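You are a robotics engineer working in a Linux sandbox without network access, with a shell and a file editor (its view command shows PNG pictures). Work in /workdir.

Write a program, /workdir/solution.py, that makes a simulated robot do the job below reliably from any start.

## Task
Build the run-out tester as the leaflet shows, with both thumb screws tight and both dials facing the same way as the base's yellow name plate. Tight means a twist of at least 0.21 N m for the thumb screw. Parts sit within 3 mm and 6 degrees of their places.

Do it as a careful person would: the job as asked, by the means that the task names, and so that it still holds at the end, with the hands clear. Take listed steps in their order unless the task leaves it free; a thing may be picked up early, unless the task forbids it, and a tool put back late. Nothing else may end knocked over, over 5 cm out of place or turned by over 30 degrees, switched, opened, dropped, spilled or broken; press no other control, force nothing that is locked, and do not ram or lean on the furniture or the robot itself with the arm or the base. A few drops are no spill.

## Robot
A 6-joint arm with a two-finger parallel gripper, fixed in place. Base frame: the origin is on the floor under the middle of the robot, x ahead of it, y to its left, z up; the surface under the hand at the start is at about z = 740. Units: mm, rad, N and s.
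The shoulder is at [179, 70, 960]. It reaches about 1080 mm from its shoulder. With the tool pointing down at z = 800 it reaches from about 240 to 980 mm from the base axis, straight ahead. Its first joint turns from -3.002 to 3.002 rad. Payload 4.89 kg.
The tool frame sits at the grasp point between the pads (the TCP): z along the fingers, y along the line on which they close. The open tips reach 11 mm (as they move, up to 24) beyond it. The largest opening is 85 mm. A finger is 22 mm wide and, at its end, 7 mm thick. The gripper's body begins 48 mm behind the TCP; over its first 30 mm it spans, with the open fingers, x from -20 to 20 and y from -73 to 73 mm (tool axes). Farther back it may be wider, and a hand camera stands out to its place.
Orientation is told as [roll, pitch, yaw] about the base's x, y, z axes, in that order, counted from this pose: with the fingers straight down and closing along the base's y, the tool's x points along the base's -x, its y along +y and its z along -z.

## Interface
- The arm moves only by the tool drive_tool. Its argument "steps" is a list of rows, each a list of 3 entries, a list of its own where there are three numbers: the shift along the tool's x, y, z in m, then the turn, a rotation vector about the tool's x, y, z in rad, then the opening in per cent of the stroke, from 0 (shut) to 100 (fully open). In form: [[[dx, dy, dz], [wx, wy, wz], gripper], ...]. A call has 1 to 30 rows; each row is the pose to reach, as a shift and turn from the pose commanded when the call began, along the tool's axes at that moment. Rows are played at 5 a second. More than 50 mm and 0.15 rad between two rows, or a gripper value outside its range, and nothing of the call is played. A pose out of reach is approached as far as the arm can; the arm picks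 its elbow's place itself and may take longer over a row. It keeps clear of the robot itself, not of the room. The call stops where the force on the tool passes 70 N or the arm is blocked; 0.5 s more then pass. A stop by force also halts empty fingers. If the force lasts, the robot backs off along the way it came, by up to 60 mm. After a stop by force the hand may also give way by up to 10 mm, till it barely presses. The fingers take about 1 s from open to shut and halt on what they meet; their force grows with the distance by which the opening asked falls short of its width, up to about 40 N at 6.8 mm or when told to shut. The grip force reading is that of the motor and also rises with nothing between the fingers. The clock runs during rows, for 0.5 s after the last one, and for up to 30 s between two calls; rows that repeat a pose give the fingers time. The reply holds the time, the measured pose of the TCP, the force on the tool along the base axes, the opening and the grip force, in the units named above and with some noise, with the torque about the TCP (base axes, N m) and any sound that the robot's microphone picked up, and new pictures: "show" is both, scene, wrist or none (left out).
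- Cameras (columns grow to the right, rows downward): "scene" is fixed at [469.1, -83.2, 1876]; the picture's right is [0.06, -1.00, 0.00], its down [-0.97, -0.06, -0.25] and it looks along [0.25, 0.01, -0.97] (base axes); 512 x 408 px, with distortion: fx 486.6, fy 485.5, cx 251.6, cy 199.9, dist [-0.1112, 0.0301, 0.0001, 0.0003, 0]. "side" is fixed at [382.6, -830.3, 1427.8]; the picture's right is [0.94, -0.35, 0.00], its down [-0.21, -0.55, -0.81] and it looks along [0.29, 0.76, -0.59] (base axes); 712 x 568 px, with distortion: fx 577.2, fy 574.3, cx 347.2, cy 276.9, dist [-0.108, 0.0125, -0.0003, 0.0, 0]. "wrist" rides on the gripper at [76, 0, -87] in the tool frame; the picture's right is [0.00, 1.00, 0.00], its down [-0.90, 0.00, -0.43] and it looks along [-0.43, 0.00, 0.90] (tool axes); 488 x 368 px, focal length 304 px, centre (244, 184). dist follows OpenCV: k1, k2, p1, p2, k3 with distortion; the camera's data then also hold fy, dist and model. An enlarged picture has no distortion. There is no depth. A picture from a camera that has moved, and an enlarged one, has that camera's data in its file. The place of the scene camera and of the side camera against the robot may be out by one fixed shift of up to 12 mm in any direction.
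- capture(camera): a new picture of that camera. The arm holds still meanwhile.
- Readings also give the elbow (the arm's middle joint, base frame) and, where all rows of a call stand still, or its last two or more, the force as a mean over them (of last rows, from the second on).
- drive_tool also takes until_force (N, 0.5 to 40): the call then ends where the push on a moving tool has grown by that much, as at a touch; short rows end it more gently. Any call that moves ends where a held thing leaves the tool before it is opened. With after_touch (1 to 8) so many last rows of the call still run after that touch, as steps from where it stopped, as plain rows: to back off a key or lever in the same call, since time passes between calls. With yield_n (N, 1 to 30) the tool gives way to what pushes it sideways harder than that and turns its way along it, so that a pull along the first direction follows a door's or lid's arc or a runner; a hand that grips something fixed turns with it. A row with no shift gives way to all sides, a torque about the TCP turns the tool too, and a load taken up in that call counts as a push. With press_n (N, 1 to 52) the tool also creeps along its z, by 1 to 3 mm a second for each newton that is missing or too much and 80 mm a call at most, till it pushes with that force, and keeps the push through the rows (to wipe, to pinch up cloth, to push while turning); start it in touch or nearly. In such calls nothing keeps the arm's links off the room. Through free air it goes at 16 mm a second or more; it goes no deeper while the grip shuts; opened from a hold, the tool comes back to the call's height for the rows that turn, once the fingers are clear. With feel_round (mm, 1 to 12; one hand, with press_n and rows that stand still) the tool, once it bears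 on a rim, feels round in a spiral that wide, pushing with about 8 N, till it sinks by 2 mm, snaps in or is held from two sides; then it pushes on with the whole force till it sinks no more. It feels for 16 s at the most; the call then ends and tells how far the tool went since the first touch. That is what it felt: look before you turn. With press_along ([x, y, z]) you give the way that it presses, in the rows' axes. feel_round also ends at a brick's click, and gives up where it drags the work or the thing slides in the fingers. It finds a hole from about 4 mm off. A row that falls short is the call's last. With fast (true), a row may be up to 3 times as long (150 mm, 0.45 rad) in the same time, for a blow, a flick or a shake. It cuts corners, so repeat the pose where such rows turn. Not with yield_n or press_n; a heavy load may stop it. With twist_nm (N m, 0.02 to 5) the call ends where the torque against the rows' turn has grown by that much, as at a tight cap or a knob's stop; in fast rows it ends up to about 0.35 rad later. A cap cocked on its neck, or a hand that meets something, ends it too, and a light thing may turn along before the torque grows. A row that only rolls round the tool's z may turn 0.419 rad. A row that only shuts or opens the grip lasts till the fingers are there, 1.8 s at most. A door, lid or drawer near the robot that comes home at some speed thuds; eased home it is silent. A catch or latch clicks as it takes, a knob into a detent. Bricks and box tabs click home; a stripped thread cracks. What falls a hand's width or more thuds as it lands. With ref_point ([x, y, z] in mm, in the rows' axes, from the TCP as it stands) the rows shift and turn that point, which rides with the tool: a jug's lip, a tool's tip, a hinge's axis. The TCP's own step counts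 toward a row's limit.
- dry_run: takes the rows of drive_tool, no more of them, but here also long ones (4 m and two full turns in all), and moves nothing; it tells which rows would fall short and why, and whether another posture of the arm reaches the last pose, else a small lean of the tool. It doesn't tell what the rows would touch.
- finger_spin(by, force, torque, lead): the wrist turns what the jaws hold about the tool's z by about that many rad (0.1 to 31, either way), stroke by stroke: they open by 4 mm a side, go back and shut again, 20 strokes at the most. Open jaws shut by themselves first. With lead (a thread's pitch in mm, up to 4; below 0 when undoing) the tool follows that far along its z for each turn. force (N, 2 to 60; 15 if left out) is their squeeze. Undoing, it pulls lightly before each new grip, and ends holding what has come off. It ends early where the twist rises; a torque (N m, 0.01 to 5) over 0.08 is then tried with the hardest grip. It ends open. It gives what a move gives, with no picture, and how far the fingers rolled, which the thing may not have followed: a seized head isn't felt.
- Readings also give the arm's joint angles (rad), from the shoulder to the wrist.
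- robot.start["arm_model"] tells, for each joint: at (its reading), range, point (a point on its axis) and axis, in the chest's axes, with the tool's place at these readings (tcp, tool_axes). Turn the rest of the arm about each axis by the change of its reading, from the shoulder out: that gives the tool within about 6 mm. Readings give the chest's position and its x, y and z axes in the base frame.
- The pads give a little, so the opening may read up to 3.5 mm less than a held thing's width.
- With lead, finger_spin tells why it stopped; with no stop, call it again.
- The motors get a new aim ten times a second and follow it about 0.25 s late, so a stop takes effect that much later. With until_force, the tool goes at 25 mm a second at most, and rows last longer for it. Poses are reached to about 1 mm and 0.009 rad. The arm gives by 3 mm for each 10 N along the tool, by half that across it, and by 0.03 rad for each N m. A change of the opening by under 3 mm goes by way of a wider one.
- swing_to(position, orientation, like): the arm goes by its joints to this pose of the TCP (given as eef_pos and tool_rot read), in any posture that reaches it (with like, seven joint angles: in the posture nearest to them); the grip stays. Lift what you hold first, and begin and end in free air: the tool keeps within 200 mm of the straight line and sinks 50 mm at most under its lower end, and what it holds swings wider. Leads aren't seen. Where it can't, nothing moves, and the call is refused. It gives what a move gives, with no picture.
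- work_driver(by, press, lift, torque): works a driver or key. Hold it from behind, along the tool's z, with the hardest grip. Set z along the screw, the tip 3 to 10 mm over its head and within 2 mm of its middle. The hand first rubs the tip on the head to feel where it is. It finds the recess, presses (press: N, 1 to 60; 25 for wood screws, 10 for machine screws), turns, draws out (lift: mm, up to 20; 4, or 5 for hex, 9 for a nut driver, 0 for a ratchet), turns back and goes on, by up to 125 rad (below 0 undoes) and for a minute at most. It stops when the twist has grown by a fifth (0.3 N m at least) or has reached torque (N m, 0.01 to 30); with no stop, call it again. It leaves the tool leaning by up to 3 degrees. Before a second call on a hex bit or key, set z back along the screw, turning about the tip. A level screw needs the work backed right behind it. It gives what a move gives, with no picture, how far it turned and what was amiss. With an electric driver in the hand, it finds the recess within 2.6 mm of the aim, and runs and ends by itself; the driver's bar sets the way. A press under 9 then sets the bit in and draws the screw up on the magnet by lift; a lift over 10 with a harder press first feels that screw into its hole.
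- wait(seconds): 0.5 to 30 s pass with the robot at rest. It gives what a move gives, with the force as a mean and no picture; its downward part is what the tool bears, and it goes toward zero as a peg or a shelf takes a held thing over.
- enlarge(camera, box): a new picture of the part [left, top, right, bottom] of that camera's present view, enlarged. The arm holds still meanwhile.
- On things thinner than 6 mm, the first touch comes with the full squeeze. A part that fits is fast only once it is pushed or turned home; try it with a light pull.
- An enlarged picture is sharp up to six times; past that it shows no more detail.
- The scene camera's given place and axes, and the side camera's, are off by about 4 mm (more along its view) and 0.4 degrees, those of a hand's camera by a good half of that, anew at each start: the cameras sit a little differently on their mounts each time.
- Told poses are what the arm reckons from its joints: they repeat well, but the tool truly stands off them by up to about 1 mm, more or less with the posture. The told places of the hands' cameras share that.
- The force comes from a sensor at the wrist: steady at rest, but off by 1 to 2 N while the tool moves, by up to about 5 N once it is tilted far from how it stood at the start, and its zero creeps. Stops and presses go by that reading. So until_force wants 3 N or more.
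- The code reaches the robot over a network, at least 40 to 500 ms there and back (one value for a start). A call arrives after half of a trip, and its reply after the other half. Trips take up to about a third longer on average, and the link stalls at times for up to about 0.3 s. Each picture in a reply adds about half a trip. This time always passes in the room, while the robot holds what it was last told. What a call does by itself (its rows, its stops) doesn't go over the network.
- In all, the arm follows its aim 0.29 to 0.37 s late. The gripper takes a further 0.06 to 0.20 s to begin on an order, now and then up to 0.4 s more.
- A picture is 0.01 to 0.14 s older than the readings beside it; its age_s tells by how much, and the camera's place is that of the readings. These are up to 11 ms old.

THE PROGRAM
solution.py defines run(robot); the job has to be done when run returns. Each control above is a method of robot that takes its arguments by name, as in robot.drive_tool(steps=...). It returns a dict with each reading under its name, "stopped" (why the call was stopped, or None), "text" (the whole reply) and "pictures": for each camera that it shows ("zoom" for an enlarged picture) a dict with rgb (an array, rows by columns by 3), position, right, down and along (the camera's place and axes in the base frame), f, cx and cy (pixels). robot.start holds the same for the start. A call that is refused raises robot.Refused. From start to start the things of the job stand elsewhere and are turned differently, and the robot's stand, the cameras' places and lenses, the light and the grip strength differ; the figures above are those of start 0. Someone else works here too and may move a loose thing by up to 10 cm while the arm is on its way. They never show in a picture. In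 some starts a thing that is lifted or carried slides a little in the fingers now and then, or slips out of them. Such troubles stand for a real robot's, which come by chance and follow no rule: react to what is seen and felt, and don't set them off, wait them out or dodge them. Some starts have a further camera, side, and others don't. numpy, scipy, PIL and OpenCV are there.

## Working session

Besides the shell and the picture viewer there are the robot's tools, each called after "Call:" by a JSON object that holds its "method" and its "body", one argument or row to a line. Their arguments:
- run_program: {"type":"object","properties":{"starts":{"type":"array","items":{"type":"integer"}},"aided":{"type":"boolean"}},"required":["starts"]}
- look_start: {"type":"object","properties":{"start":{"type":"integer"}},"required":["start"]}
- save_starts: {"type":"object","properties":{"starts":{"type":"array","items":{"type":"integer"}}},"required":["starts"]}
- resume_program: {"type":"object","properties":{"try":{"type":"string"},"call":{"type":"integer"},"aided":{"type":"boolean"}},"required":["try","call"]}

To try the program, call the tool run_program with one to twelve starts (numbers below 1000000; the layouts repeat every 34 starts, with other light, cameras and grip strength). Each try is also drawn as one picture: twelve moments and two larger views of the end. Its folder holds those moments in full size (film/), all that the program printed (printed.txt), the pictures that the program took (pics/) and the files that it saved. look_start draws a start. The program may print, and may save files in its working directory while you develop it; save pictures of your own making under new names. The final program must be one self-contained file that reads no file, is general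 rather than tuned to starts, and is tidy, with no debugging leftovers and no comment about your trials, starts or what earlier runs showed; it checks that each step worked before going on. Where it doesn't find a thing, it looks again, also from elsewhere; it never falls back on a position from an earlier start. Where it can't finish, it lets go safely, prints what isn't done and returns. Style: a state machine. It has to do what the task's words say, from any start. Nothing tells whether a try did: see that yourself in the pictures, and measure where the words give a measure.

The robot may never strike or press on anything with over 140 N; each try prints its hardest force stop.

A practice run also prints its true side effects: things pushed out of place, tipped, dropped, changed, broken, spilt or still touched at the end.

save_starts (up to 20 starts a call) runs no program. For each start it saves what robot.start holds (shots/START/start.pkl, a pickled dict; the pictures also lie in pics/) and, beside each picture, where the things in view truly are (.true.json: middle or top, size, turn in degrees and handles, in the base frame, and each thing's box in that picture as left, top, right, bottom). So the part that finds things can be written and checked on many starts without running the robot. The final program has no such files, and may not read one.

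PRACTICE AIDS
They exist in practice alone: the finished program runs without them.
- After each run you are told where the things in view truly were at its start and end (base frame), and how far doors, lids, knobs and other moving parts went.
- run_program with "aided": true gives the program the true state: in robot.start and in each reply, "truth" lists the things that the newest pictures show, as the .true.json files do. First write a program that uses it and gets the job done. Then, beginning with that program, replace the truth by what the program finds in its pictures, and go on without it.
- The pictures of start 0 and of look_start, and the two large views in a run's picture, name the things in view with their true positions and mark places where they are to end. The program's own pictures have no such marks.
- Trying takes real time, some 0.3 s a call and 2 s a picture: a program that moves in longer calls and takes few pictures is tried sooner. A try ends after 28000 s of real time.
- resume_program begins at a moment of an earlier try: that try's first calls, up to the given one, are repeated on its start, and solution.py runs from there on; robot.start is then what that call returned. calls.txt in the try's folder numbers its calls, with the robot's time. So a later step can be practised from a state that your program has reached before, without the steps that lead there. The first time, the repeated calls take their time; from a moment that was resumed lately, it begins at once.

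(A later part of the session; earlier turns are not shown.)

```bash
cd /workdir; cat src/e_arm.py; sed -n 1,337p src/f_plan.py | head -c 20000
```

```text
# ---------------------------------------------------------------- the arm

UPPER_ARM, FOREARM, SIDESTEP, WRIST, HAND = 425.0, 392.0, 134.0, 100.0, 242.0
JOINT_LOW, JOINT_HIGH = np.array([(-2.9, 2.9), (-1.55, 1.85), (0.22, 2.7), (-1.05, 4.65), (0.35, 2.8), (-2.97, 2.97)]).T
TOOL_DOWN = np.diag([-1.0, 1.0, -1.0])
STROKE = 85.0
ROW_SHIFT, ROW_TURN = 42.0, 0.11
GIVE = 0.33


def dot(a, b):
    return (a * b).sum(-1)


def plane_axes(q1):
    """Outward along the arm's plane, and across it."""
    c, s = np.cos(q1), np.sin(q1)
    return np.stack([c, s, 0 * c], -1), np.stack([-s, c, 0 * c], -1)


class Linkage:
    """The arm's kinematics with the elbow up, for one pose or posture or for many."""

    def __init__(self, shoulder):
        self.shoulder = shoulder

    def joints(self, T):
        """The joint angles for a tool pose; not a number where it is out of reach."""
        x, z = T[..., :3, 0], T[..., :3, 2]
        w = T[..., :3, 3] - HAND * z - self.shoulder
        with np.errstate(invalid="ignore"):
            far = np.hypot(w[..., 0], w[..., 1])
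            q1 = np.arctan2(w[..., 1], w[..., 0]) - np.arcsin(SIDESTEP / np.where(far > 200, far, np.nan))
            out, across = plane_axes(q1)
            link = unit(np.cross(z, across))
            ahead, up = dot(w - WRIST * link, out), (w - WRIST * link)[..., 2]
            q3 = np.arccos((ahead ** 2 + up ** 2 - UPPER_ARM ** 2 - FOREARM ** 2) / (2 * UPPER_ARM * FOREARM))
            q2 = np.arctan2(ahead, up) - np.arctan2(FOREARM * np.sin(q3), UPPER_ARM + FOREARM * np.cos(q3))
            q4 = q2 + q3 + np.arctan2(link[..., 2], dot(link, out))
            q = np.stack([q1, q2, q3, q4, np.arccos(dot(z, across)), np.arctan2(dot(np.cross(x, link), z), -dot(link, x))], -1)
            return np.where(np.all((q > JOINT_LOW) & (q < JOINT_HIGH), -1, keepdims=True), q, np.nan)

    def chain(self, q):
        """The tool's pose, and points along the forearm and the wrist."""
        out, across = plane_axes(q[..., 0])
        q2, q3, q4, q5, q6 = (q[..., i, None] for i in range(1, 6))
        elbow = self.shoulder + UPPER_ARM * (np.sin(q2) * out + np.cos(q2) * EZ)
        wrist = elbow + FOREARM * (np.sin(q2 + q3) * out + np.cos(q2 + q3) * EZ)
        link = np.cos(q2 + q3 - q4) * out - np.sin(q2 + q3 - q4) * EZ
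        centre = wrist + SIDESTEP * across + WRIST * link
        z = np.cos(q5) * across - np.sin(q5) * np.cross(link, across)
        x = -np.cos(q6) * link - np.sin(q6) * np.cross(z, link)
        T = np.zeros((*q.shape[:-1], 4, 4))
        T[..., :3, :], T[..., 3, 3] = np.stack([x, np.cross(z, x), z, centre + HAND * z], -1), 1
        points = [wrist + share * (elbow - wrist) for share in np.linspace(0, 1, 8)]
        points += [wrist + side * across for side in (-10, 45, 90, 145)]
        points += [centre + along * link for along in (-50, 12)] + [centre + along * z for along in (-12, 45, 80)]
        return T, np.stack(points, -2)


def tip_reach(width):
    """How far the fingertips stand out beyond the TCP at an opening."""
    return np.sqrt(57.5 ** 2 - (width / 2 - 5.7) ** 2) - 33


def hand_boxes(width):
    """Boxes (low and high corner) round the half of the hand with positive y; the first two are the finger."""
    y, tip = width / 2, tip_reach(width)
    return np.array([[(-11, y, tip - 20), (11, y + 7.5, tip)], [(-11.5, y, tip - 38), (11.5, y + 14, tip - 20)],
                     [(-14, y + 2, tip - 57), (14, y + 31, tip - 33)], [(-20, y + 3, -50), (20, y + 31, tip - 40)],
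                     [(-20, 0, -95), (20, 73, -48)], [(-38, 0, -160), (38, 40, -80)], [(-65, 0, -135), (82, 22, -100)],
                     [(61, 0, -120), (103, 20, -79)]])


@lru_cache(64)
def hand_shape(width):
    """The fingers as a thing that hides others from the hand camera."""
    knuckle = [(-20, 8, -65), (20, width / 2 + 8, tip_reach(width) - 45)]
    boxes = np.vstack([hand_boxes(width)[:5], [knuckle]]) + [[-0.8, -0.3, 0], [0.8, 1, 0.8]]
    return Shape("hand", "black", [Block(high - low, step=20, at=pose([0, side * (low[1] + high[1]) / 2, low[2]]))
                                   for (low, high), side in product(boxes, (-1, 1))], spacing=20.0)


class Arm:
    """Moves the tool to poses in the base frame and keeps the latest readings."""

    def __init__(self, robot):
        self.robot, start = robot, robot.start
        self.linkage = Linkage(np.add(start["chest position"], start["arm_model"]["point"][0]))
        self.read(start)
        self.goal, self.opening, self.in_step = self.T, self.width, True
        self.lens = view_of(start["pictures"]["wrist"])
        self.mount = inv(self.T) @ self.lens.T

    def read(self, reply):
        self.T = pose(reply["eef_pos"], Rotation.from_euler("xyz", reply["tool_rot"]).as_matrix() @ TOOL_DOWN)
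        self.q = np.delete(reply["joint angles"], 2)
        self.width, self.force = reply["width"], np.array(reply["contact_force"])
        self.stopped = reply["stopped"]

    def drive(self, poses, rest=1, **options):
        """Plays poses as rows. Tells whether all were played."""
        poses = [*poses, *[poses[-1]] * rest]
        while poses:
            steps = [inv(self.goal) @ T for T in poses[:30]]
            count = max(1, np.argmax([norm(rotvec(s[:3, :3])) > 2.4 for s in steps] + [True]))
            rows = [[(s[:3, 3] / 1000).tolist(), rotvec(s[:3, :3]).tolist(), float(100 * self.opening / STROKE)]
                    for s in steps[:count]]
            self.read(self.robot.drive_tool(steps=rows, **options))
            way, self.goal, poses = unit((poses[-1] - self.goal)[:3, 3]), poses[count - 1], poses[count:]
            if self.stopped and "until_force" in options:
                self.goal = shifted(self.goal, way * dot(way, (self.T - self.goal)[:3, 3]))
            elif self.stopped:
                self.goal = self.T
            if self.stopped:
                self.in_step = False
                return False
        return True

    def settle(self):
        """Brings the pose that the rows count from in line with the readings; for use in free air."""
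        self.goal, self.in_step = between(self.goal, self.T, 0.5 if self.in_step else 1.0), True

    def line(self, T, step=25.0, **options):
        """Moves the tool straight to a pose."""
        distance, angle = gap(self.goal, T)
        count = int(max(distance / step, angle / ROW_TURN)) + 1
        return self.drive([between(self.goal, T, (i + 1) / count) for i in range(count)], **options)

    def rise(self, height):
        """Lifts the tool straight up, slowly at first."""
        heights = [h for h in (2, 5, 9, 15, 24, *range(36, int(height), 15)) if h < height] + [height]
        done = self.drive([shifted(self.goal, h * EZ) for h in heights], rest=2)
        self.settle()
        return done

    def press(self, force, **options):
        """Pushes straight down, and eases off again. Returns the tool's pose under the push."""
        self.drive([self.goal], rest=6, press_n=force, press_along=(-self.goal[2, :3]).tolist(), **options)
        pushed, self.in_step = self.T, False
        self.goal = shifted(self.T, -GIVE * self.force[2] * EZ)
        self.line(pushed, 2.0, rest=0)
        return pushed

    def grip(self, opening):
        if abs(opening - self.opening) > 0.5:
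            self.opening = float(np.clip(opening, 0, STROKE))
            self.drive([self.goal], rest=0)

    def spin(self, **options):
        """Turns what the jaws are round. Returns how far they rolled, and whether the twist asked for was reached."""
        reply = self.robot.finger_spin(**options)
        self.read(reply)
        self.goal, self.opening, self.in_step = self.T, self.width, False
        return abs(reply["fingers rolled"]), "rose to the torque asked for" in (self.stopped or "")

    def photo(self, points=None, margin=12.0):
        """A picture of the hand camera, enlarged round these points if any are given."""
        lens = View(self.lens.rgb, self.T @ self.mount, self.lens.f, self.lens.centre)
        size, corner = lens.size, np.zeros(2)
        if points is not None:
            uv, depth = lens.project(points)
            room = margin * lens.f / np.median(depth)
            low, high = np.clip(uv.min(0) - room, 0, size), np.clip(uv.max(0) + room, 0, size)
            size = lens.size * np.clip(((high - low) / lens.size).max(), 0.2, 1)
            corner = np.clip((low + high - size) / 2, 0, lens.size - size)
        if size[0] > 0.9 * lens.size[0]:
            picture = self.robot.capture(camera="wrist")["pictures"]["wrist"]
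        else:
            picture = self.robot.enlarge(camera="wrist", box=[int(c) for c in (*corner, *(corner + size))])["pictures"]["zoom"]
        hand = hand_shape(round(self.width + 1.5 * (self.opening < self.width - 3)))
        return View(picture["rgb"], lens.T, picture["f"], (picture["cx"], picture["cy"]), [(hand, self.T)])

    def scene_map(self):
        whole = self.robot.capture(camera="scene")["pictures"]["scene"]
        return stitch(whole, [view_of(self.robot.enlarge(camera="scene", box=box)["pictures"]["zoom"])
                              for box in tile_boxes(whole)])


# ---------------------------------------------------------------- choosing grasps and ways

STANDOFF = 55.0
MOST_TILT = 60 * DEG
LINK_RADIUS = 62.0
LEAST_CLEARANCE = 2.2


def on_axis(low, high):
    return spaced((0, 0, low), (0, 0, high), 1.0)


def on_face(a, b):
    return np.array(list(product(*(spaced(p, q, 2.5) for p, q in zip(a, b)))))


# Where a part can be gripped: the points between the pads, the line of closing, the width, and spots with their costs.
GRIPS = {
    DOWEL: [(on_axis(1.5, 30.5), EY, 12, {(0, 0, 26): 0, (0, 0, 29.5): 0.1})],
    BAR: [(on_axis(1, 175), EY, 12, {(0, 0, 88 + z): abs(z) / 25 for z in (0, -18, 18, -36, 36, -65, 65)})],
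    STOP: [(on_axis(14, 57), EY, 16, {(0, 0, 49): 0, (0, 0, 35): 0.3})],
    PILLAR: [(on_axis(1.5, 64.5), EY, 26, {(0, 0, 54): 0, (0, 0, 38): 0.3})],
    COLLAR: [(on_axis(3.7, 12.3), EY, 26, {(0, 0, 9): 0})],
    BUSH: [(on_axis(11, 19.3), EY, 20, {(0, 0, 16): 0})],
    PIN: [(on_axis(36, 56), EY, 20, {(0, 0, 48): 0})],
    SCREW: [(on_axis(101.5, 114.5), EY, 29.6, {(0, 0, 108): 0}), (on_axis(20, 94), EY, 8, {(0, 0, 78): 1.5})],
    VEE: [(on_face((0, -12, 2), (0, 12, 24)), EX, 24, {(0, 0, 20): 0}),
          (on_face((-11, 0, 2), (11, 0, 33)), EY, 62, {(0, 0, 24): 0.5})],
    BRIDGE: [(on_face((-90, 0, 0.5), (90, 0, 11.5)), EY, 29.6, {(x, 0, 7): abs(x) / 15 for x in (0, -20, 20, -45, 45)})],
    DIAL: [(spaced((0, -8, DIAL_CENTRE), (0, 6, DIAL_CENTRE), 1.0), rot(a * DEG * EY) @ EX, 50, {(0, -3, DIAL_CENTRE): abs(a) / 100})
           for a in (0, -20, 20, -40, 40, -60, 60)],
}
for part in (DOWEL, STOP, PILLAR, COLLAR, BUSH, PIN):
    GRIPS[part].append((on_face(part.middle - [4, 4, 0], part.middle + [4, 4, 0]), EZ, part.high[2], {tuple(part.middle): 2}))


@lru_cache(None)
def grasps_of(shape):
    """The grasps of a part: the tool's poses in the part's frame, their widths and their costs."""
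    spots = np.array(list(product((0, -3, 3, -6, 6, -8, 8), np.arange(2.5, 8, 0.5) if shape is DOWEL else (2.5, 4, 5.5, 7))))
    spots = np.vstack([spots, list(product((0, -3, 3, -6, 6), (9, 12)))])
    poses, widths, costs = [], [], []
    for contact, closing, width, anchors in GRIPS[shape]:
        ideal = min(16, norm(np.ptp(contact, axis=0)))
        angles, start = ([0], EX) if closing is EZ else (np.arange(0, 360, 7.5), unit(closing * closing[2] - EZ))
        for (anchor, extra), sign, angle in product(anchors.items(), (1,) if shape.round else (1, -1), angles):
            y = sign * closing
            z = rot(angle * DEG * y) @ start
            R = np.c_[np.cross(y, z), y, z]
            local = (contact[norm(contact - anchor) < 30] - anchor) @ R
            for x, depth in spots:
                inside = np.minimum(11 - abs(local[:, 0] + x), depth - local[:, 2])
                length = norm(np.ptp(local[inside > 0.5], axis=0)) if inside.max() > 2.6 else 0
                if length >= min(4.5, 0.75 * ideal):
                    poses.append(pose(anchor - R @ [x, 0, tip_reach(width) - depth], R))
                    widths.append(width)
                    costs.append(extra + 3 * max(0, 1 - inside.max() / 8) + 3 * max(0, 1 - length / ideal)
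                                 + 0.03 * abs(x) + 0.01 * abs(depth - 9))
    return np.array(poses), np.array(widths), np.array(costs)


def blindness(grasps):
    """The cost of each grasp for hiding the part's foot behind the fingers or putting it out of the hand camera's view."""
    foot = -np.einsum("gji,gj->gi", grasps[:, :3, :3], grasps[:, :3, 3])
    angle = np.arctan2(76 - foot[:, 0], foot[:, 2] + 87) / DEG
    return np.clip((angle - 33) / 8, 0, 1) * np.clip(norm(foot) - 25, 0, None) / 12 + 0.2 * np.clip(3 - angle, 0, None)


def twins(shape, T):
    """The poses in which a part looks as it does in this one."""
    if shape.round:
        level = unit(np.cross(EZ, T[:3, 2])) if abs(T[2, 2]) < 0.9 else T[:3, 1]
        T = T @ turn(np.arctan2(-level @ T[:3, 0], level @ T[:3, 1]) * EZ)
    poses = [T @ turn(a * DEG * EZ) for a in range(0, 360, 10 if shape.round else 180 if shape in (VEE, BRIDGE) else 360)]
    if shape in (DOWEL, BAR):
        poses += [P @ pose(2 * shape.middle, UPTURNED) for P in poses]
    return np.array(poses)


def same_place(shape, A, B):
    return cKDTree(apply(A, shape.points)).query(apply(B, shape.points))[0].max() < 4


def box_distances(points, boxes):
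    """For each point, the distance to the nearest box."""
    outside = np.maximum(np.maximum(boxes[:, None, 0] - points, points - boxes[:, None, 1]), 0)
    return np.sqrt(np.einsum("ijk,ijk->ij", outside, outside).min(0))


def hand_distances(points, T, width):
    local = (points - T[:3, 3]) @ T[:3, :3]
    local[:, 1] = abs(local[:, 1])
    return box_distances(local, hand_boxes(width))


def hand_lowest(T, width, boxes=slice(None)):
    """The height of the hand's lowest corner, for one pose or many."""
    b = hand_boxes(width)[boxes]
    up = T[..., 2, :3] * np.where((T[..., 2, 1:2] > 0) & (EY > 0), -1, 1)
    return T[..., 2, 3] + (up @ b.mean(1).T - abs(up) @ (b[:, 1] - b[:, 0]).T / 2).min(-1)


class Room:
    """The things on the table as points to keep clear of."""

    def __init__(self, linkage, things):
        self.linkage, self.things = linkage, things
        self.points = np.vstack([np.zeros((1, 3))] + [t.points for t in things])
        self.owners = np.concatenate([[0]] + [np.full(len(t.shape.points), i + 1) for i, t in enumerate(things)])
        self.coarse = np.unique(np.floor(self.points / 7), axis=0, return_index=True)[1]
        self.tree = cKDTree(self.points[self.coarse])

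    def admits(self, poses, opening, part):
        """A quick test of many tool poses at a part: whether the fingers' edges keep out of the things beside it."""
        edges = np.array([(x, side * y, high[2]) for (low, high), side in product(hand_boxes(opening)[:3], (-1, 1))
                          for x, y in product((low[0], 0, high[0]), (low[1], high[1]))])
        free, tree = np.ones(len(poses), bool), cKDTree(part.points)
        for thing in self.things:
            if norm(thing.middle - part.middle) < thing.shape.radius + part.shape.radius + 30 and \
                    np.isfinite(tree.query(thing.points[::3], distance_upper_bound=30)[0]).any():
                local = inv(thing.T) @ poses[free]
                points = edges @ local[:, :3, :3].transpose(0, 2, 1) + local[:, None, :3, 3]
                free[free] = ~thing.shape.inside(points, 0.7 * LEAST_CLEARANCE).any(1)
        return free

    def link_clearance(self, links):
        """How far the arm's links are from all things. The forearm needs extra room over the table."""
        return min(self.tree.query(links)[0].min(), links[:12, 2].min() - TABLE_Z - 45, links[:, 2].min() - TABLE_Z) - LINK_RADIUS

    def clearance(self, q, width, held=None):
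        """How far arm, hand and held thing (shape, pose in the tool) are from all things, and how high the lowest of them is."""
        T, links = self.linkage.chain(q)
        near = self.tree.data[self.tree.query_ball_point(T[:3, 3], 230)]
        clear, low = hand_distances(near, T, width).min(initial=100), hand_lowest(T, width)
        if held:
            points = apply(T @ held[1], held[0].points[::7])
            clear, low = min(clear, self.tree.query(points)[0].min()), min(low, points[:, 2].min())
        return min(clear, self.link_clearance(links), low - TABLE_Z), low - TABLE_Z

    def raised(self, q, height):
        angle = height / max(norm((self.linkage.chain(q)[0][:3, 3] - self.linkage.shoulder)[:2]), 400)
        return np.clip(q - angle * np.array([0, 1, 0, 1, 0, 0]), JOINT_LOW, JOINT_HIGH)

    def rows(self, knots):
        """Postures along a way through these, a row apart, with a gentle start and end."""
        fine = np.vstack([knots[:1]] + [spaced(a, b, 0.01)[1:] for a, b in zip(knots, knots[1:])] + [knots[-1:]])
        T = self.linkage.chain(fine)[0]
        turns = np.linalg.norm(np.diff(T[:, :3, :3], axis=0), axis=(1, 2)) / np.sqrt(2)
        way = np.r_[0, np.cumsum(np.maximum(norm(np.diff(T[:, :3, 3], axis=0)) / ROW_SHIFT, turns / ROW_TURN) + 1e-9)]
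        speeds = np.minimum(1, 0.35 * np.minimum(*(np.arange(1, int(way[-1]) + 4)[::k] for k in (1, -1))))
        at = np.cumsum(speeds) / speeds.sum() * way[-1]
        return np.stack([np.interp(at, way, joint) for joint in fine.T], 1)

    def route(self, start, end, width, held=None):
        """Tool poses of a way between two postures that rises clear of everything, or None."""
        if not np.isfinite(end).all():
            return None
        ends = [(self.linkage.chain(q)[0][:3, 3], *self.clearance(q, width, held)) for q in (start, end)]
        best, best_poses = -np.inf, None
        for lifts in sorted(product((0, 70, 150, 260), repeat=2), key=sum):
            postures = self.rows([start, self.raised(start, lifts[0]), self.raised(end, lifts[1]), end])
            poses, slack = self.linkage.chain(postures)[0], 0
            for q, T in zip(postures, poses):
                clear, low = self.clearance(q, width, held)
                wanted = np.min([(30, 100)] + [(c - 3 + 0.25 * d, h - 6 + 0.4 * d)
                                               for p, c, h in ends for d in [norm((T[:3, 3] - p)[:2])]], 0)
                slack = min(slack, clear - wanted[0], (low - wanted[1]) / 3)
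                if clear < min(6, ends[0][1] - 1, ends[1][1] - 1) or slack < best:
                    slack = -np.inf
                    break
            if slack > best:
                best, best_poses = slack, poses
            if best >= 0:
                break
        return best_poses

    def viewpoint(self, target, distance, slant, mount, q, width, avoid):
        """A tool pose from which the camera sees a point at about that slant, and not along the directions to avoid."""
        sights = [-EZ] + [np.sin(s) * heading(a) - np.cos(s) * EZ
                          for s, a in product(np.arange(10, 51, 10) * DEG, np.arange(0, 360, 20) * DEG)]
        options = []
        for sight in sights:
            eye = target - distance * sight
            along = np.clip((self.tree.data - target) @ -sight, 25, distance)
            hidden = np.clip(1 - norm(self.tree.data - target + along[:, None] * sight).min() / 22, 0, 1)
            cost = 3 * abs(angle_between(sight, -EZ) - slant) + 5 * hidden
            cost += sum(6 * max(0, 35 * DEG - angle_between(sight, other)) for other in avoid)
            poses = np.array([pose(eye, align(EZ, sight) @ rot(a * DEG * EZ)) @ inv(mount) for a in range(0, 360, 20)])
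            options += [(cost + 0.2 * norm(p - q) + max(0, 0.9 + T[2, 2]), T, p) for T, p in zip(poses, self.linkage.joints(poses))
                        if np.isfinite(p[0]) and -T[2, 2] > np.cos(MOST_TILT)]
        return next((T for _, T, p in sorted(options, key=lambda o: o[0]) if self.clearance(p, width)[0] > 30), None)


@dataclass
class Stance:
    """The tool's pose and opening where it takes or leaves a part."""
    cost: float
    T: np.ndarray
    opening: float


class Site:
    """A part in a pose, and how well the hand can get at it there with each grasp.

    plays are the openings beyond the part's width, with their costs. The fingers must stay
    over the floor, and the hand must be able to rise by so much. misses are tool poses to keep
    away from, and aimed tells that the camera has to see the part's foot.
    """

    def __init__(self, room, shape, T, plays, floor=TABLE_Z, rise=STANDOFF, misses=(), aimed=False):
        self.room, self.shape, self.T, self.plays = room, shape, T, plays
        self.grasps, self.widths, _ = grasps_of(shape)
        self.twins, self.stances, self.trials = twins(shape, T), {}, 0
        up = np.einsum("sj,gj->gs", self.twins[:, 2, :3], -self.grasps[:, :3, 2])
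        g, s = np.nonzero(up > np.cos(MOST_TILT))
        poses = self.twins[s] @ self.grasps[g]
        over = np.zeros(len(g))
        for width in np.unique(self.widths):
            mine = self.widths[g] == width
            over[mine] = np.min([hand_lowest(poses[mine], w, slice(2)) - floor for w in (width, width + max(plays))]
                                + [hand_lowest(poses[mine], width, slice(2, None)) - TABLE_Z - 6], 0)
            over[mine] *= room.admits(poses[mine], width + min(plays), Thing(shape, T))
        g, s, poses, over = (a[over > 1.0] for a in (g, s, poses, over))
        q, above = room.linkage.joints(poses), room.linkage.joints(poses + pose(rise * EZ) - np.eye(4))
        cost = (1.5 * (np.arccos(np.minimum(up[g, s], 1)) / MOST_TILT) ** 2 + 0.6 * np.clip(3 - over, 0, None)
                + 3 * np.clip(0.5 - np.minimum(q[:, 2], above[:, 2]), 0, None) + 0.04 * q[:, 5] ** 2 + 3 * abs(poses[:, 2, 1]))
        for miss in misses:
            cost += 3 * ((norm((poses - miss)[:, :3, 3]) < 12) & (abs(poses[:, :3, 1] @ miss[:3, 1]) > 0.93))
        cost += blindness(self.grasps)[g] if aimed else 0
        self.bounds = np.full(up.shape, np.inf)
        self.bounds[g, s] = np.nan_to_num(cost, nan=np.inf)
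        self.least = self.bounds.min(1)
        far = norm(room.points - apply(T, shape.middle)) - shape.radius
        keep = far < 45
        keep[room.coarse] |= far[room.coarse] < 170
        self.points, self.owners = room.points[keep], room.owners[keep]
        self.starts = np.unique(self.owners, return_index=True)[1]
        self.allowance = np.clip((far[keep] - 30) / 10, 0, 4) + 3 * np.array([0] + [t.shape is LEAFLET for t in room.things])[self.owners]
        self.own = apply(T, shape.points)

    def crowding(self, T, opening):
        """The cost of the hand's nearness to other things on its way down to a pose."""
        self.trials += 1
        nearest = np.full(len(self.starts), np.inf)
        for rise in (0, 14, 34):
            above = shifted(T, rise * EZ)
            if len(self.starts):
                nearest = np.minimum(nearest, np.minimum.reduceat(hand_distances(self.points, above, opening) - self.allowance, self.starts))
            if nearest.min(initial=9) < LEAST_CLEARANCE or hand_distances(self.own, above, opening).min() < 1.5:
                return np.inf
        if self.room.link_clearance(self.room.linkage.chain(self.room.linkage.joints(T))[1]) < 6:
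            return np.inf
        return 2 * (np.clip((8 - nearest) / 5.5, 0, None) ** 2).sum()

    def stance(self, g):
        """The best way to stand at the part with grasp number g."""
        if g not in self.stances:
            best = Stance(np.inf, None, 0)
            if hand_distances(self.shape.points, self.grasps[g], self.widths[g] + 1.2).min() > 0.2:
                for s, (play, extra) in product(np.argsort(self.bounds[g]), self.plays.items()):
                    if self.bounds[g, s] + extra < best.cost - 0.1:
                        T, opening = self.twins[s] @ self.grasps[g], min(self.widths[g] + play, STROKE)
                        best = min(best, Stance(self.bounds[g, s] + extra + self.crowding(T, opening), T, opening), key=lambda o: o.cost)
            self.stances[g] = best
        return self.stances[g]


TAKING, LEAVING = {16: 0, 10: 0.5, 6: 1.5}, {10: 0, 6: 0.4}


@dataclass
class Move:
    """One grasp that takes a part from one site to another."""
    cost: float
    grasp: int
    width: float
    take: Stance
    source: np.ndarray
    target: np.ndarray
    aside: bool = False


def best_move(source, target, patience=4000):
    """The cheapest move between two sites that a bounded search finds, or None."""
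    own = grasps_of(source.shape)[2]
    bounds, best = own + source.least + target.least, None
    limit = source.trials + target.trials + patience
    order = np.argsort(bounds + np.random.default_rng(0).exponential(0.25, len(bounds)) * (bounds > bounds.min() + 0.3))
    for g in order[np.isfinite(bounds[order])]:
        if source.trials + target.trials > limit:
            break
        if bounds[g] < (best.cost - 0.1 if best else np.inf) and np.isfinite(source.stance(g).cost):
            cost = own[g] + source.stance(g).cost + target.stance(g).cost
            if cost < (best.cost if best else np.inf):
                best = Move(cost, g, source.widths[g], source.stance(g), source.T, target.T)
                limit = min(limit, source.trials + target.trials + patience // 4)
    return best


def staging_poses(room, table, shape, kind):
    """For each turn of a part in one kind of rest, its pose on the handiest spot with room round it."""
    grid = np.array([(x, y, TABLE_Z) for x, y in product(range(400, 900, 20), range(-560, 500, 20))])
    far = abs(norm((grid - room.linkage.shoulder)[:, :2]) - 560)
    rim = np.vstack([spaced(a, b, 10) for a, b in zip(table, np.roll(table, 1, 0))])
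    taken = cKDTree(np.vstack([room.tree.data, rim])[:, :2])
    inside = np.array([cv2.pointPolygonTest(table[:, :2].astype(np.float32), p[:2], False) > 0 for p in grid])
    R, span = RESTS[shape][kind][:2]
    for angle in range(0, span, 30):
        T = resting(shape, rot(angle * DEG * EZ) @ R, (0, 0), TABLE_Z)
        footprint = np.unique(np.rint(apply(T, shape.points)[:, :2] / 20), axis=0) * 20
        space = taken.query(grid[:, None, :2] + footprint)[0].min(1) * inside
        best = np.argmin(np.clip(120 - space, 0, None) + 0.25 * far + 1000 * (space < 40))
        if space[best] >= 40:
            yield shifted(T, grid[best] * [1, 1, 0])


def staging_move(source, target, table):
    """The cheapest move to a free spot from which the target, if there is one, can be reached. Its cost is that of both.

    Failing that, it is a move to a spot where the part is easier to handle.
    """
    room, shape, options = source.room, source.shape, []
    for kind in range(1 if shape in (SCREW, BAR, BRIDGE, DIAL) else 2):
        for T in staging_poses(room, table, shape, kind):
            site = Site(room, shape, T, LEAVING)
            move = best_move(source, site, 300)
            if move and move.cost + 2 * kind < min((m.cost for m in options), default=np.inf) - 1.5:
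                onward = target and best_move(site, target, 300)
                rest = onward.cost if onward else 15 + 3 * angle_between(T[:3, 2], EZ) if target else 0
                options.append(replace(move, aside=True, cost=move.cost + rest + 2 * kind + 1))
    return cheapest(options)


def cheapest(moves):
    return min(filter(None, moves), key=lambda m: m.cost, default=None)
```

```bash
cd /workdir; sed -n 1,330p src/g_job.py
```

```text
# ---------------------------------------------------------------- the job

PARKS = [pose([200, -380, 1090], rot(-1.2 * EZ) @ TOOL_DOWN), pose([40, 450, 1090], rot(1.4 * EZ) @ TOOL_DOWN)]
# What is on the table, in the order in which it is best told apart.
STOCK = {BASE: 1, BRIDGE: 1, SCREW_RACK: 1, PIN_RACK: 1, DIAL: 2, CRADLE: 1, VEE: 2, SCREW: 2,
         COLLAR: 2, PIN: 1, STOP: 1, BUSH: 2, PILLAR: 2, BAR: 1, DOWEL: 4}
DOUBTFUL = 0.4
BAR_PLAY = 6.0
# The screws' pitch, the way that they go when turned in, the least turn that this takes, and the twist to reach.
THREAD_PITCH, THREAD_LENGTH, THREAD_TURN, TIGHT = 1.0, 5.0, 20.0, 0.3


@dataclass(eq=False)
class Seat:
    """A part's place on the base. The part slides into it by depth, and the fingers stay over floor."""
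    shape: Shape
    place: np.ndarray
    depth: float
    floor: float
    mate: "Seat" = None
    part: Thing = None
    tight: bool = False
    setbacks: int = 0


def leaflet_steps():
    """The seats in the leaflet's order."""
    ends, sides = (-PILLAR_X, PILLAR_X), (-BUSH_X, BUSH_X)
    bridge = Seat(BRIDGE, pose([0, 0, 86]), 8, 75)
    collars = [Seat(COLLAR, pose([x, 0, 95]), 3, 98, bridge) for x in ends]
    bushes = [Seat(BUSH, pose([x, 0, 87.3]), 11, 98, bridge) for x in sides]
    return [*(Seat(DOWEL, pose([x, y, 13]), 14, BASE_TOP) for x, y in DOWEL_HOLES),
            *(Seat(VEE, pose([x, 0, BASE_TOP]), 18, BASE_TOP) for x in (-66, 66)),
            Seat(STOP, pose([STOP_X, 0, 13]), 14, BASE_TOP),
            Seat(BAR, pose([-87, 0, 59.5], lying(0)), 18, BASE_TOP),
            *(Seat(PILLAR, pose([x, 0, BASE_TOP - SOCKET_DEPTH]), SOCKET_DEPTH, BASE_TOP) for x in ends),
            bridge, *collars,
            *(Seat(SCREW, pose([x, 0, 17.5]), 90.5, 108, collar) for x, collar in zip(ends, collars)),
            Seat(PIN, pose([0, 0, 65.5]), 32.5, 98, bridge), *bushes,
            *(Seat(DIAL, pose([x, 0, 65.5]), 42, 98, bush) for x, bush in zip(sides, bushes))]


class Stuck(Exception):
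    """The job cannot go on."""


class Job:
    """A state machine: each state is a method that returns the next one."""

    def __init__(self, robot):
        self.arm, self.seats, self.things = Arm(robot), leaflet_steps(), []
        self.base = self.table = self.gain = self.scene_error = None
        self.seat, self.parks = self.seats[0], list(PARKS)
        self.part = self.move = self.leave = self.in_hand = self.trouble = None
        self.phantoms, self.misses, self.waiting, self.spots, self.uncovered = [], [], [], [], []
        self.swept = self.inspected = False

    # ------------------------------------------------------------ helpers

    def others(self, *without):
        """The things on the table, but for these and the one in the hand."""
        return [t for t in self.things if t not in without and (t is not self.part or self.in_hand is None)]

    def room(self, *without):
        return Room(self.arm.linkage, self.others(*without))

    def screens(self, *without):
        held = [] if self.in_hand is None or self.part in without else [(self.part.shape, self.arm.T @ self.in_hand)]
        return [(t.shape, t.T) for t in self.others(*without)] + held

    def loose(self, shape):
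        return [t for t in self.things if t.shape is shape and not t.built]

    def missing(self):
        return [s for s, count in STOCK.items() if sum(t.shape is s for t in self.things) < count]

    def doubtful(self):
        return [t for t in self.things if t.shape in GRIPS and t.trust < DOUBTFUL]

    def neighbours(self, part, distance):
        """The things within a distance of a part, the nearest first."""
        tree = cKDTree(part.points)
        gaps = {t: tree.query(t.points[::3], distance_upper_bound=distance)[0].min() for t in self.others(part)
                if norm(t.middle - part.middle) < t.shape.radius + part.shape.radius + distance}
        return sorted((t for t in gaps if gaps[t] < distance), key=gaps.get)

    def movable(self, thing):
        return thing.shape in GRIPS and not thing.built and thing not in self.waiting

    def lift_for(self, part):
        """How far a part has to rise to be free of what is round it."""
        points, low = self.room(part).points, part.points[:, 2].min()
        beside = cKDTree(part.points[:, :2]).query(points[:, :2], distance_upper_bound=8)[0] < 8
        return max(STANDOFF, min(points[beside, 2].max(initial=0) - low + 12, 110))

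    def burdens(self, part):
        """The loose parts that lie on a part."""
        above = (part.points[::2, None] + np.outer(np.arange(4, 60, 3), EZ)).reshape(-1, 3)
        return [t for t in self.neighbours(part, 30) if self.movable(t) and t.middle[2] > part.middle[2] - 2
                and t.shape.inside(apply(inv(t.T), above), -1.0).sum() > 3]

    def travel(self, T, opening=STROKE):
        """Goes to a pose by a way that clears everything; an empty hand takes that opening. Tells whether it got there."""
        arm = self.arm
        held = None if self.in_hand is None else (self.part.shape, self.in_hand)
        poses = self.room().route(arm.q, arm.linkage.joints(T), arm.width if held else max(arm.width, opening), held)
        if poses is None:
            return False
        arm.opening = arm.opening if held else opening
        done = arm.drive([*poses[:-1], T], rest=2)
        arm.settle()
        return done

    def look_from(self, target, distance, slant, avoid=()):
        T = self.room(self.part).viewpoint(target, distance, slant, self.arm.mount, self.arm.q, STROKE, avoid)
        return T is not None and self.travel(T)

    def chart(self, points=None, margin=0):
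        """A picture of the hand camera in which to find things."""
        view, self.gain = in_standard_colours(self.arm.photo(points, margin), self.things, self.gain)
        return Chart(view)

    def move_base(self, T):
        change = T @ inv(self.base.T)
        for thing in self.things:
            thing.T = change @ thing.T if thing.built else thing.T

    def seat_pose(self, seat):
        T = self.base.T @ seat.place
        if seat.mate:
            mate, nominal = seat.mate.part.T, self.base.T @ seat.mate.place
            point = apply(mate @ inv(nominal), T[:3, 3]) if seat.mate.shape is BRIDGE else mate[:3, 3]
            T = pose([*point[:2], T[2, 3]], T[:3, :3])
        return T

    def seat_site(self, room):
        seat = self.seat
        return Site(room, seat.shape, self.seat_pose(seat), LEAVING, self.base.T[2, 3] + seat.floor, seat.depth + 45,
                    aimed=seat.shape is not BAR)

    def holding(self):
        return self.move.width - 4.5 < self.arm.width < self.move.width + 3

    def grip_trouble(self):
        """The state that deals with a grip that has gone wrong, or None."""
        if self.arm.width < 2.5:
            return self.start_over("it slipped out")
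        if not self.holding() and not self.move.aside:
            self.setback("it has turned in the fingers")
            return self.set_aside
        return None

    def setback(self, what, weight=1):
        print(f"{self.seat.shape.name}: {what}")
        self.seat.setbacks += weight
        if self.seat.setbacks > 16:
            raise Stuck(what)

    def start_over(self, what, weight=1):
        """Gives up what is known of the part's place."""
        self.things = [t for t in self.things if t is not self.part or t.built]
        self.part = self.in_hand = None
        self.setback(what, weight)
        return self.survey

    # ------------------------------------------------------------ finding things

    def survey(self):
        """Maps the table with the scene camera."""
        self.travel(self.parks[0])
        view = self.arm.scene_map()
        if self.scene_error is None and not self.calibrate(view):
            self.parks.reverse()
            return self.start_over("the base was not found", 4)
        view.T = self.scene_error @ view.T
        chart = Chart(view)
        leaflet = Thing(LEAFLET, chart.find_leaflet().T)
        chart.explain(leaflet)
        self.table = chart.table_outline()
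        chart.keep_to(self.table)
        for base in chart.find(BASE, 0.45)[:1]:
            if gap(base.T, self.base.T)[0] > 3:
                self.move_base(base.T)
        built = [t for t in self.things if t.built]
        for thing in built:
            chart.explain(thing)
        stayed = [t for t in self.others() if not t.built and t.shape is not LEAFLET and t.trust == 1 and chart.confirm(t)]
        self.things = [leaflet, *built, *stayed] + [self.part] * (self.in_hand is not None)
        self.take_stock(chart, 0.28)
        self.spots = [t.middle for t in self.doubtful()] + [view.on_level(uv.mean(0), TABLE_Z + 25) for uv in chart.leftovers()[:5]]
        self.swept = False
        return self.choose if self.in_hand is None else self.carry

    def take_stock(self, chart, least_score):
        """Adds the missing things that a chart shows. Those of one colour vie for its patches, the larger ones first."""
        for colour in dict.fromkeys(shape.colour for shape in STOCK):
            while True:
                found = [Thing(shape, f.T, trust=f.score) for shape in self.missing() if shape.colour == colour
                         for f in chart.find(shape, least_score)]
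                found = [t for t in found if all(p.shape is not t.shape or norm(t.middle - p.middle) > 10 for p in self.phantoms)]
                if not found:
                    break
                self.things.append(max(found, key=lambda t: t.trust + 0.002 * t.shape.radius))
                chart.explain(self.things[-1])

    def account_for(self, chart, things):
        """Corrects the places of these things by a chart of the hand camera, and takes them out of it."""
        for thing in things:
            if not thing.built:
                found = fit(thing.shape, thing.T, [chart.view], (1.5, 1.5, 0.01), (1e-4, 1e-4, 0.005), 2.5, self.screens(thing))
                thing.T = found.T if found.score > 0.4 and found.samples > 40 else thing.T
            chart.explain(thing)

    def scan(self, spot, slant=0.0):
        """Looks round a spot with the hand camera, which overrules the map there, for the things that are missing."""
        if not self.look_from(spot, 290, slant):
            return
        chart = self.chart()
        chart.keep_to(self.table)
        self.things = [t for t in self.things if t.shape not in GRIPS or norm(t.middle - spot) > 60
                       or t.trust >= (1 if t.shape.radius < 40 else DOUBTFUL)]
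        self.account_for(chart, [t for t in self.things if norm(t.middle - spot) < 330 + t.shape.radius])
        self.take_stock(chart, 0.45)
        for uv in chart.leftovers()[:3]:
            shapes = [s for s in self.missing() if s in GRIPS and chart.has_colour(uv, s)]
            if shapes and norm(chart.view.on_level(uv.mean(0), spot[2]) - spot) < 120:
                self.examine(chart, uv, shapes)
        self.take_stock(chart, 0.28)

    def examine(self, chart, uv, shapes):
        """Looks at a patch from two more sides and adds the thing, of one of these shapes, that is propped up there."""
        charts, spot = [chart], chart.view.on_level(uv.mean(0), TABLE_Z + 25)
        for _ in range(2):
            if self.look_from(spot, 260, 35 * DEG, [unit(spot - c.view.eye) for c in charts]):
                charts.append(self.chart(spot + np.array([[0, 0, -25], [0, 0, 60]]), 60))
                for thing in self.things:
                    charts[-1].explain(thing)
        for c in charts:
            c.view.screens += self.screens()
        found, shape = max(((fit_propped(s, uv, charts), s) for s in shapes), key=lambda pair: pair[0].score)
        if found.score > 0.33:
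            self.things.append(Thing(shape, found.T))
            chart.explain(self.things[-1])

    def search(self):
        """Looks at the spots that the map leaves in doubt."""
        while self.spots and (self.missing() or self.doubtful()):
            self.scan(self.spots.pop(0))
        self.spots = []
        return self.choose

    def calibrate(self, scene):
        """Finds the errors of both cameras' given places from pictures of the base. Tells whether it saw the base."""
        arm, chart = self.arm, Chart(scene)
        leaflet = Thing(LEAFLET, chart.find_leaflet().T)
        chart.explain(leaflet)
        finds = chart.find(BASE, 0.2)
        if not finds:
            return False
        seen = fit(BASE, finds[0].T, [scene], (5, 5, 20), LEVEL_TURN)
        self.base = Thing(BASE, pose([*seen.T[:2, 3], TABLE_Z], seen.T[:3, :3]), True)
        self.things, views = [leaflet, self.base], []
        outward = azimuth(seen.T[:3, 3] - arm.linkage.shoulder)
        for height, yaw in ((260, -1.7), (260, 0), (260, 1.7), (135, 1.7), (135, 0), (135, -1.7)):
            if self.travel(pose(self.base.T[:3, 3] + height * EZ, rot((outward + yaw) * EZ) @ TOOL_DOWN)):
                views.append(arm.photo())
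        if len(views) < 3:
            return False
        poses = [self.base.T @ turn(a * DEG * EZ) for a in (-1, 0, 1)]
        rough = search(BASE, poses, [Responses(v, 3.0) for v in views[:3]], 35, 1.5)[0]
        error, found = fit_mount(BASE, rough.T, views)
        if found.score < 0.3:
            return False
        arm.mount, self.base.T = arm.mount @ error, found.T
        self.scene_error = found.T @ inv(seen.T)
        self.gain = in_standard_colours(views[1], self.things, None)[1]
        return True

    def sweep(self):
        """Goes over the table with the hand camera for a missing part, and then lifts what it could lie under."""
        if not self.swept:
            self.swept, self.phantoms = True, []
            spots = [np.array([x, y, TABLE_Z]) for x, y in product(range(460, 1100, 190), range(-600, 520, 220))]
            spots = [p for p in spots if cv2.pointPolygonTest(self.table[:, :2].astype(np.float32), p[:2], True) > -40]
            for spot in sorted(spots, key=lambda p: norm(p - self.base.middle)):
                if not self.loose(self.seat.shape):
                    self.scan(spot, 12 * DEG * (self.seat.setbacks % 3))
            return self.choose
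        for cover in self.loose(DIAL) + self.loose(BRIDGE):
            if cover not in self.uncovered:
                self.uncovered.append(cover)
                self.spots, self.waiting = [cover.middle], []
                return self.turn_to(cover)
        self.parks.reverse()
        return self.start_over("it was not found", 5)

    # ------------------------------------------------------------ choosing

    def choose(self):
        """Picks the next seat and a part for it."""
        seat = next((s for s in self.seats if s.part is None), None)
        if seat is None or self.trouble:
            return self.finish if self.trouble or self.inspected else self.inspect
        if seat is not self.seat:
            self.seat, self.misses = seat, []
        parts, self.waiting = self.loose(seat.shape), []
        if self.part not in parts:
            self.part = None
        if self.spots or not parts:
            return self.search if self.spots else self.sweep
        on_base = self.burdens(self.base)
        self.part = self.part or min(parts, key=lambda t: (
            t not in on_base, len(self.burdens(t)), len(self.neighbours(t, 20)), norm(t.middle - self.base.middle)))
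        return self.look

    def obstacles(self):
        """The loose parts that lie on the part or, if that is on its way to its seat, on the base."""
        on_base = [] if self.waiting else [t for t in self.burdens(self.base) if t is not self.part]
        return self.burdens(self.part) + on_base

    def turn_to(self, other):
        """Lets the part wait while another is set aside."""
        self.setback(f"the {other.shape.name} is in the way")
        self.waiting.append(self.part)
        self.part = other
        return self.look

    def look(self):
```

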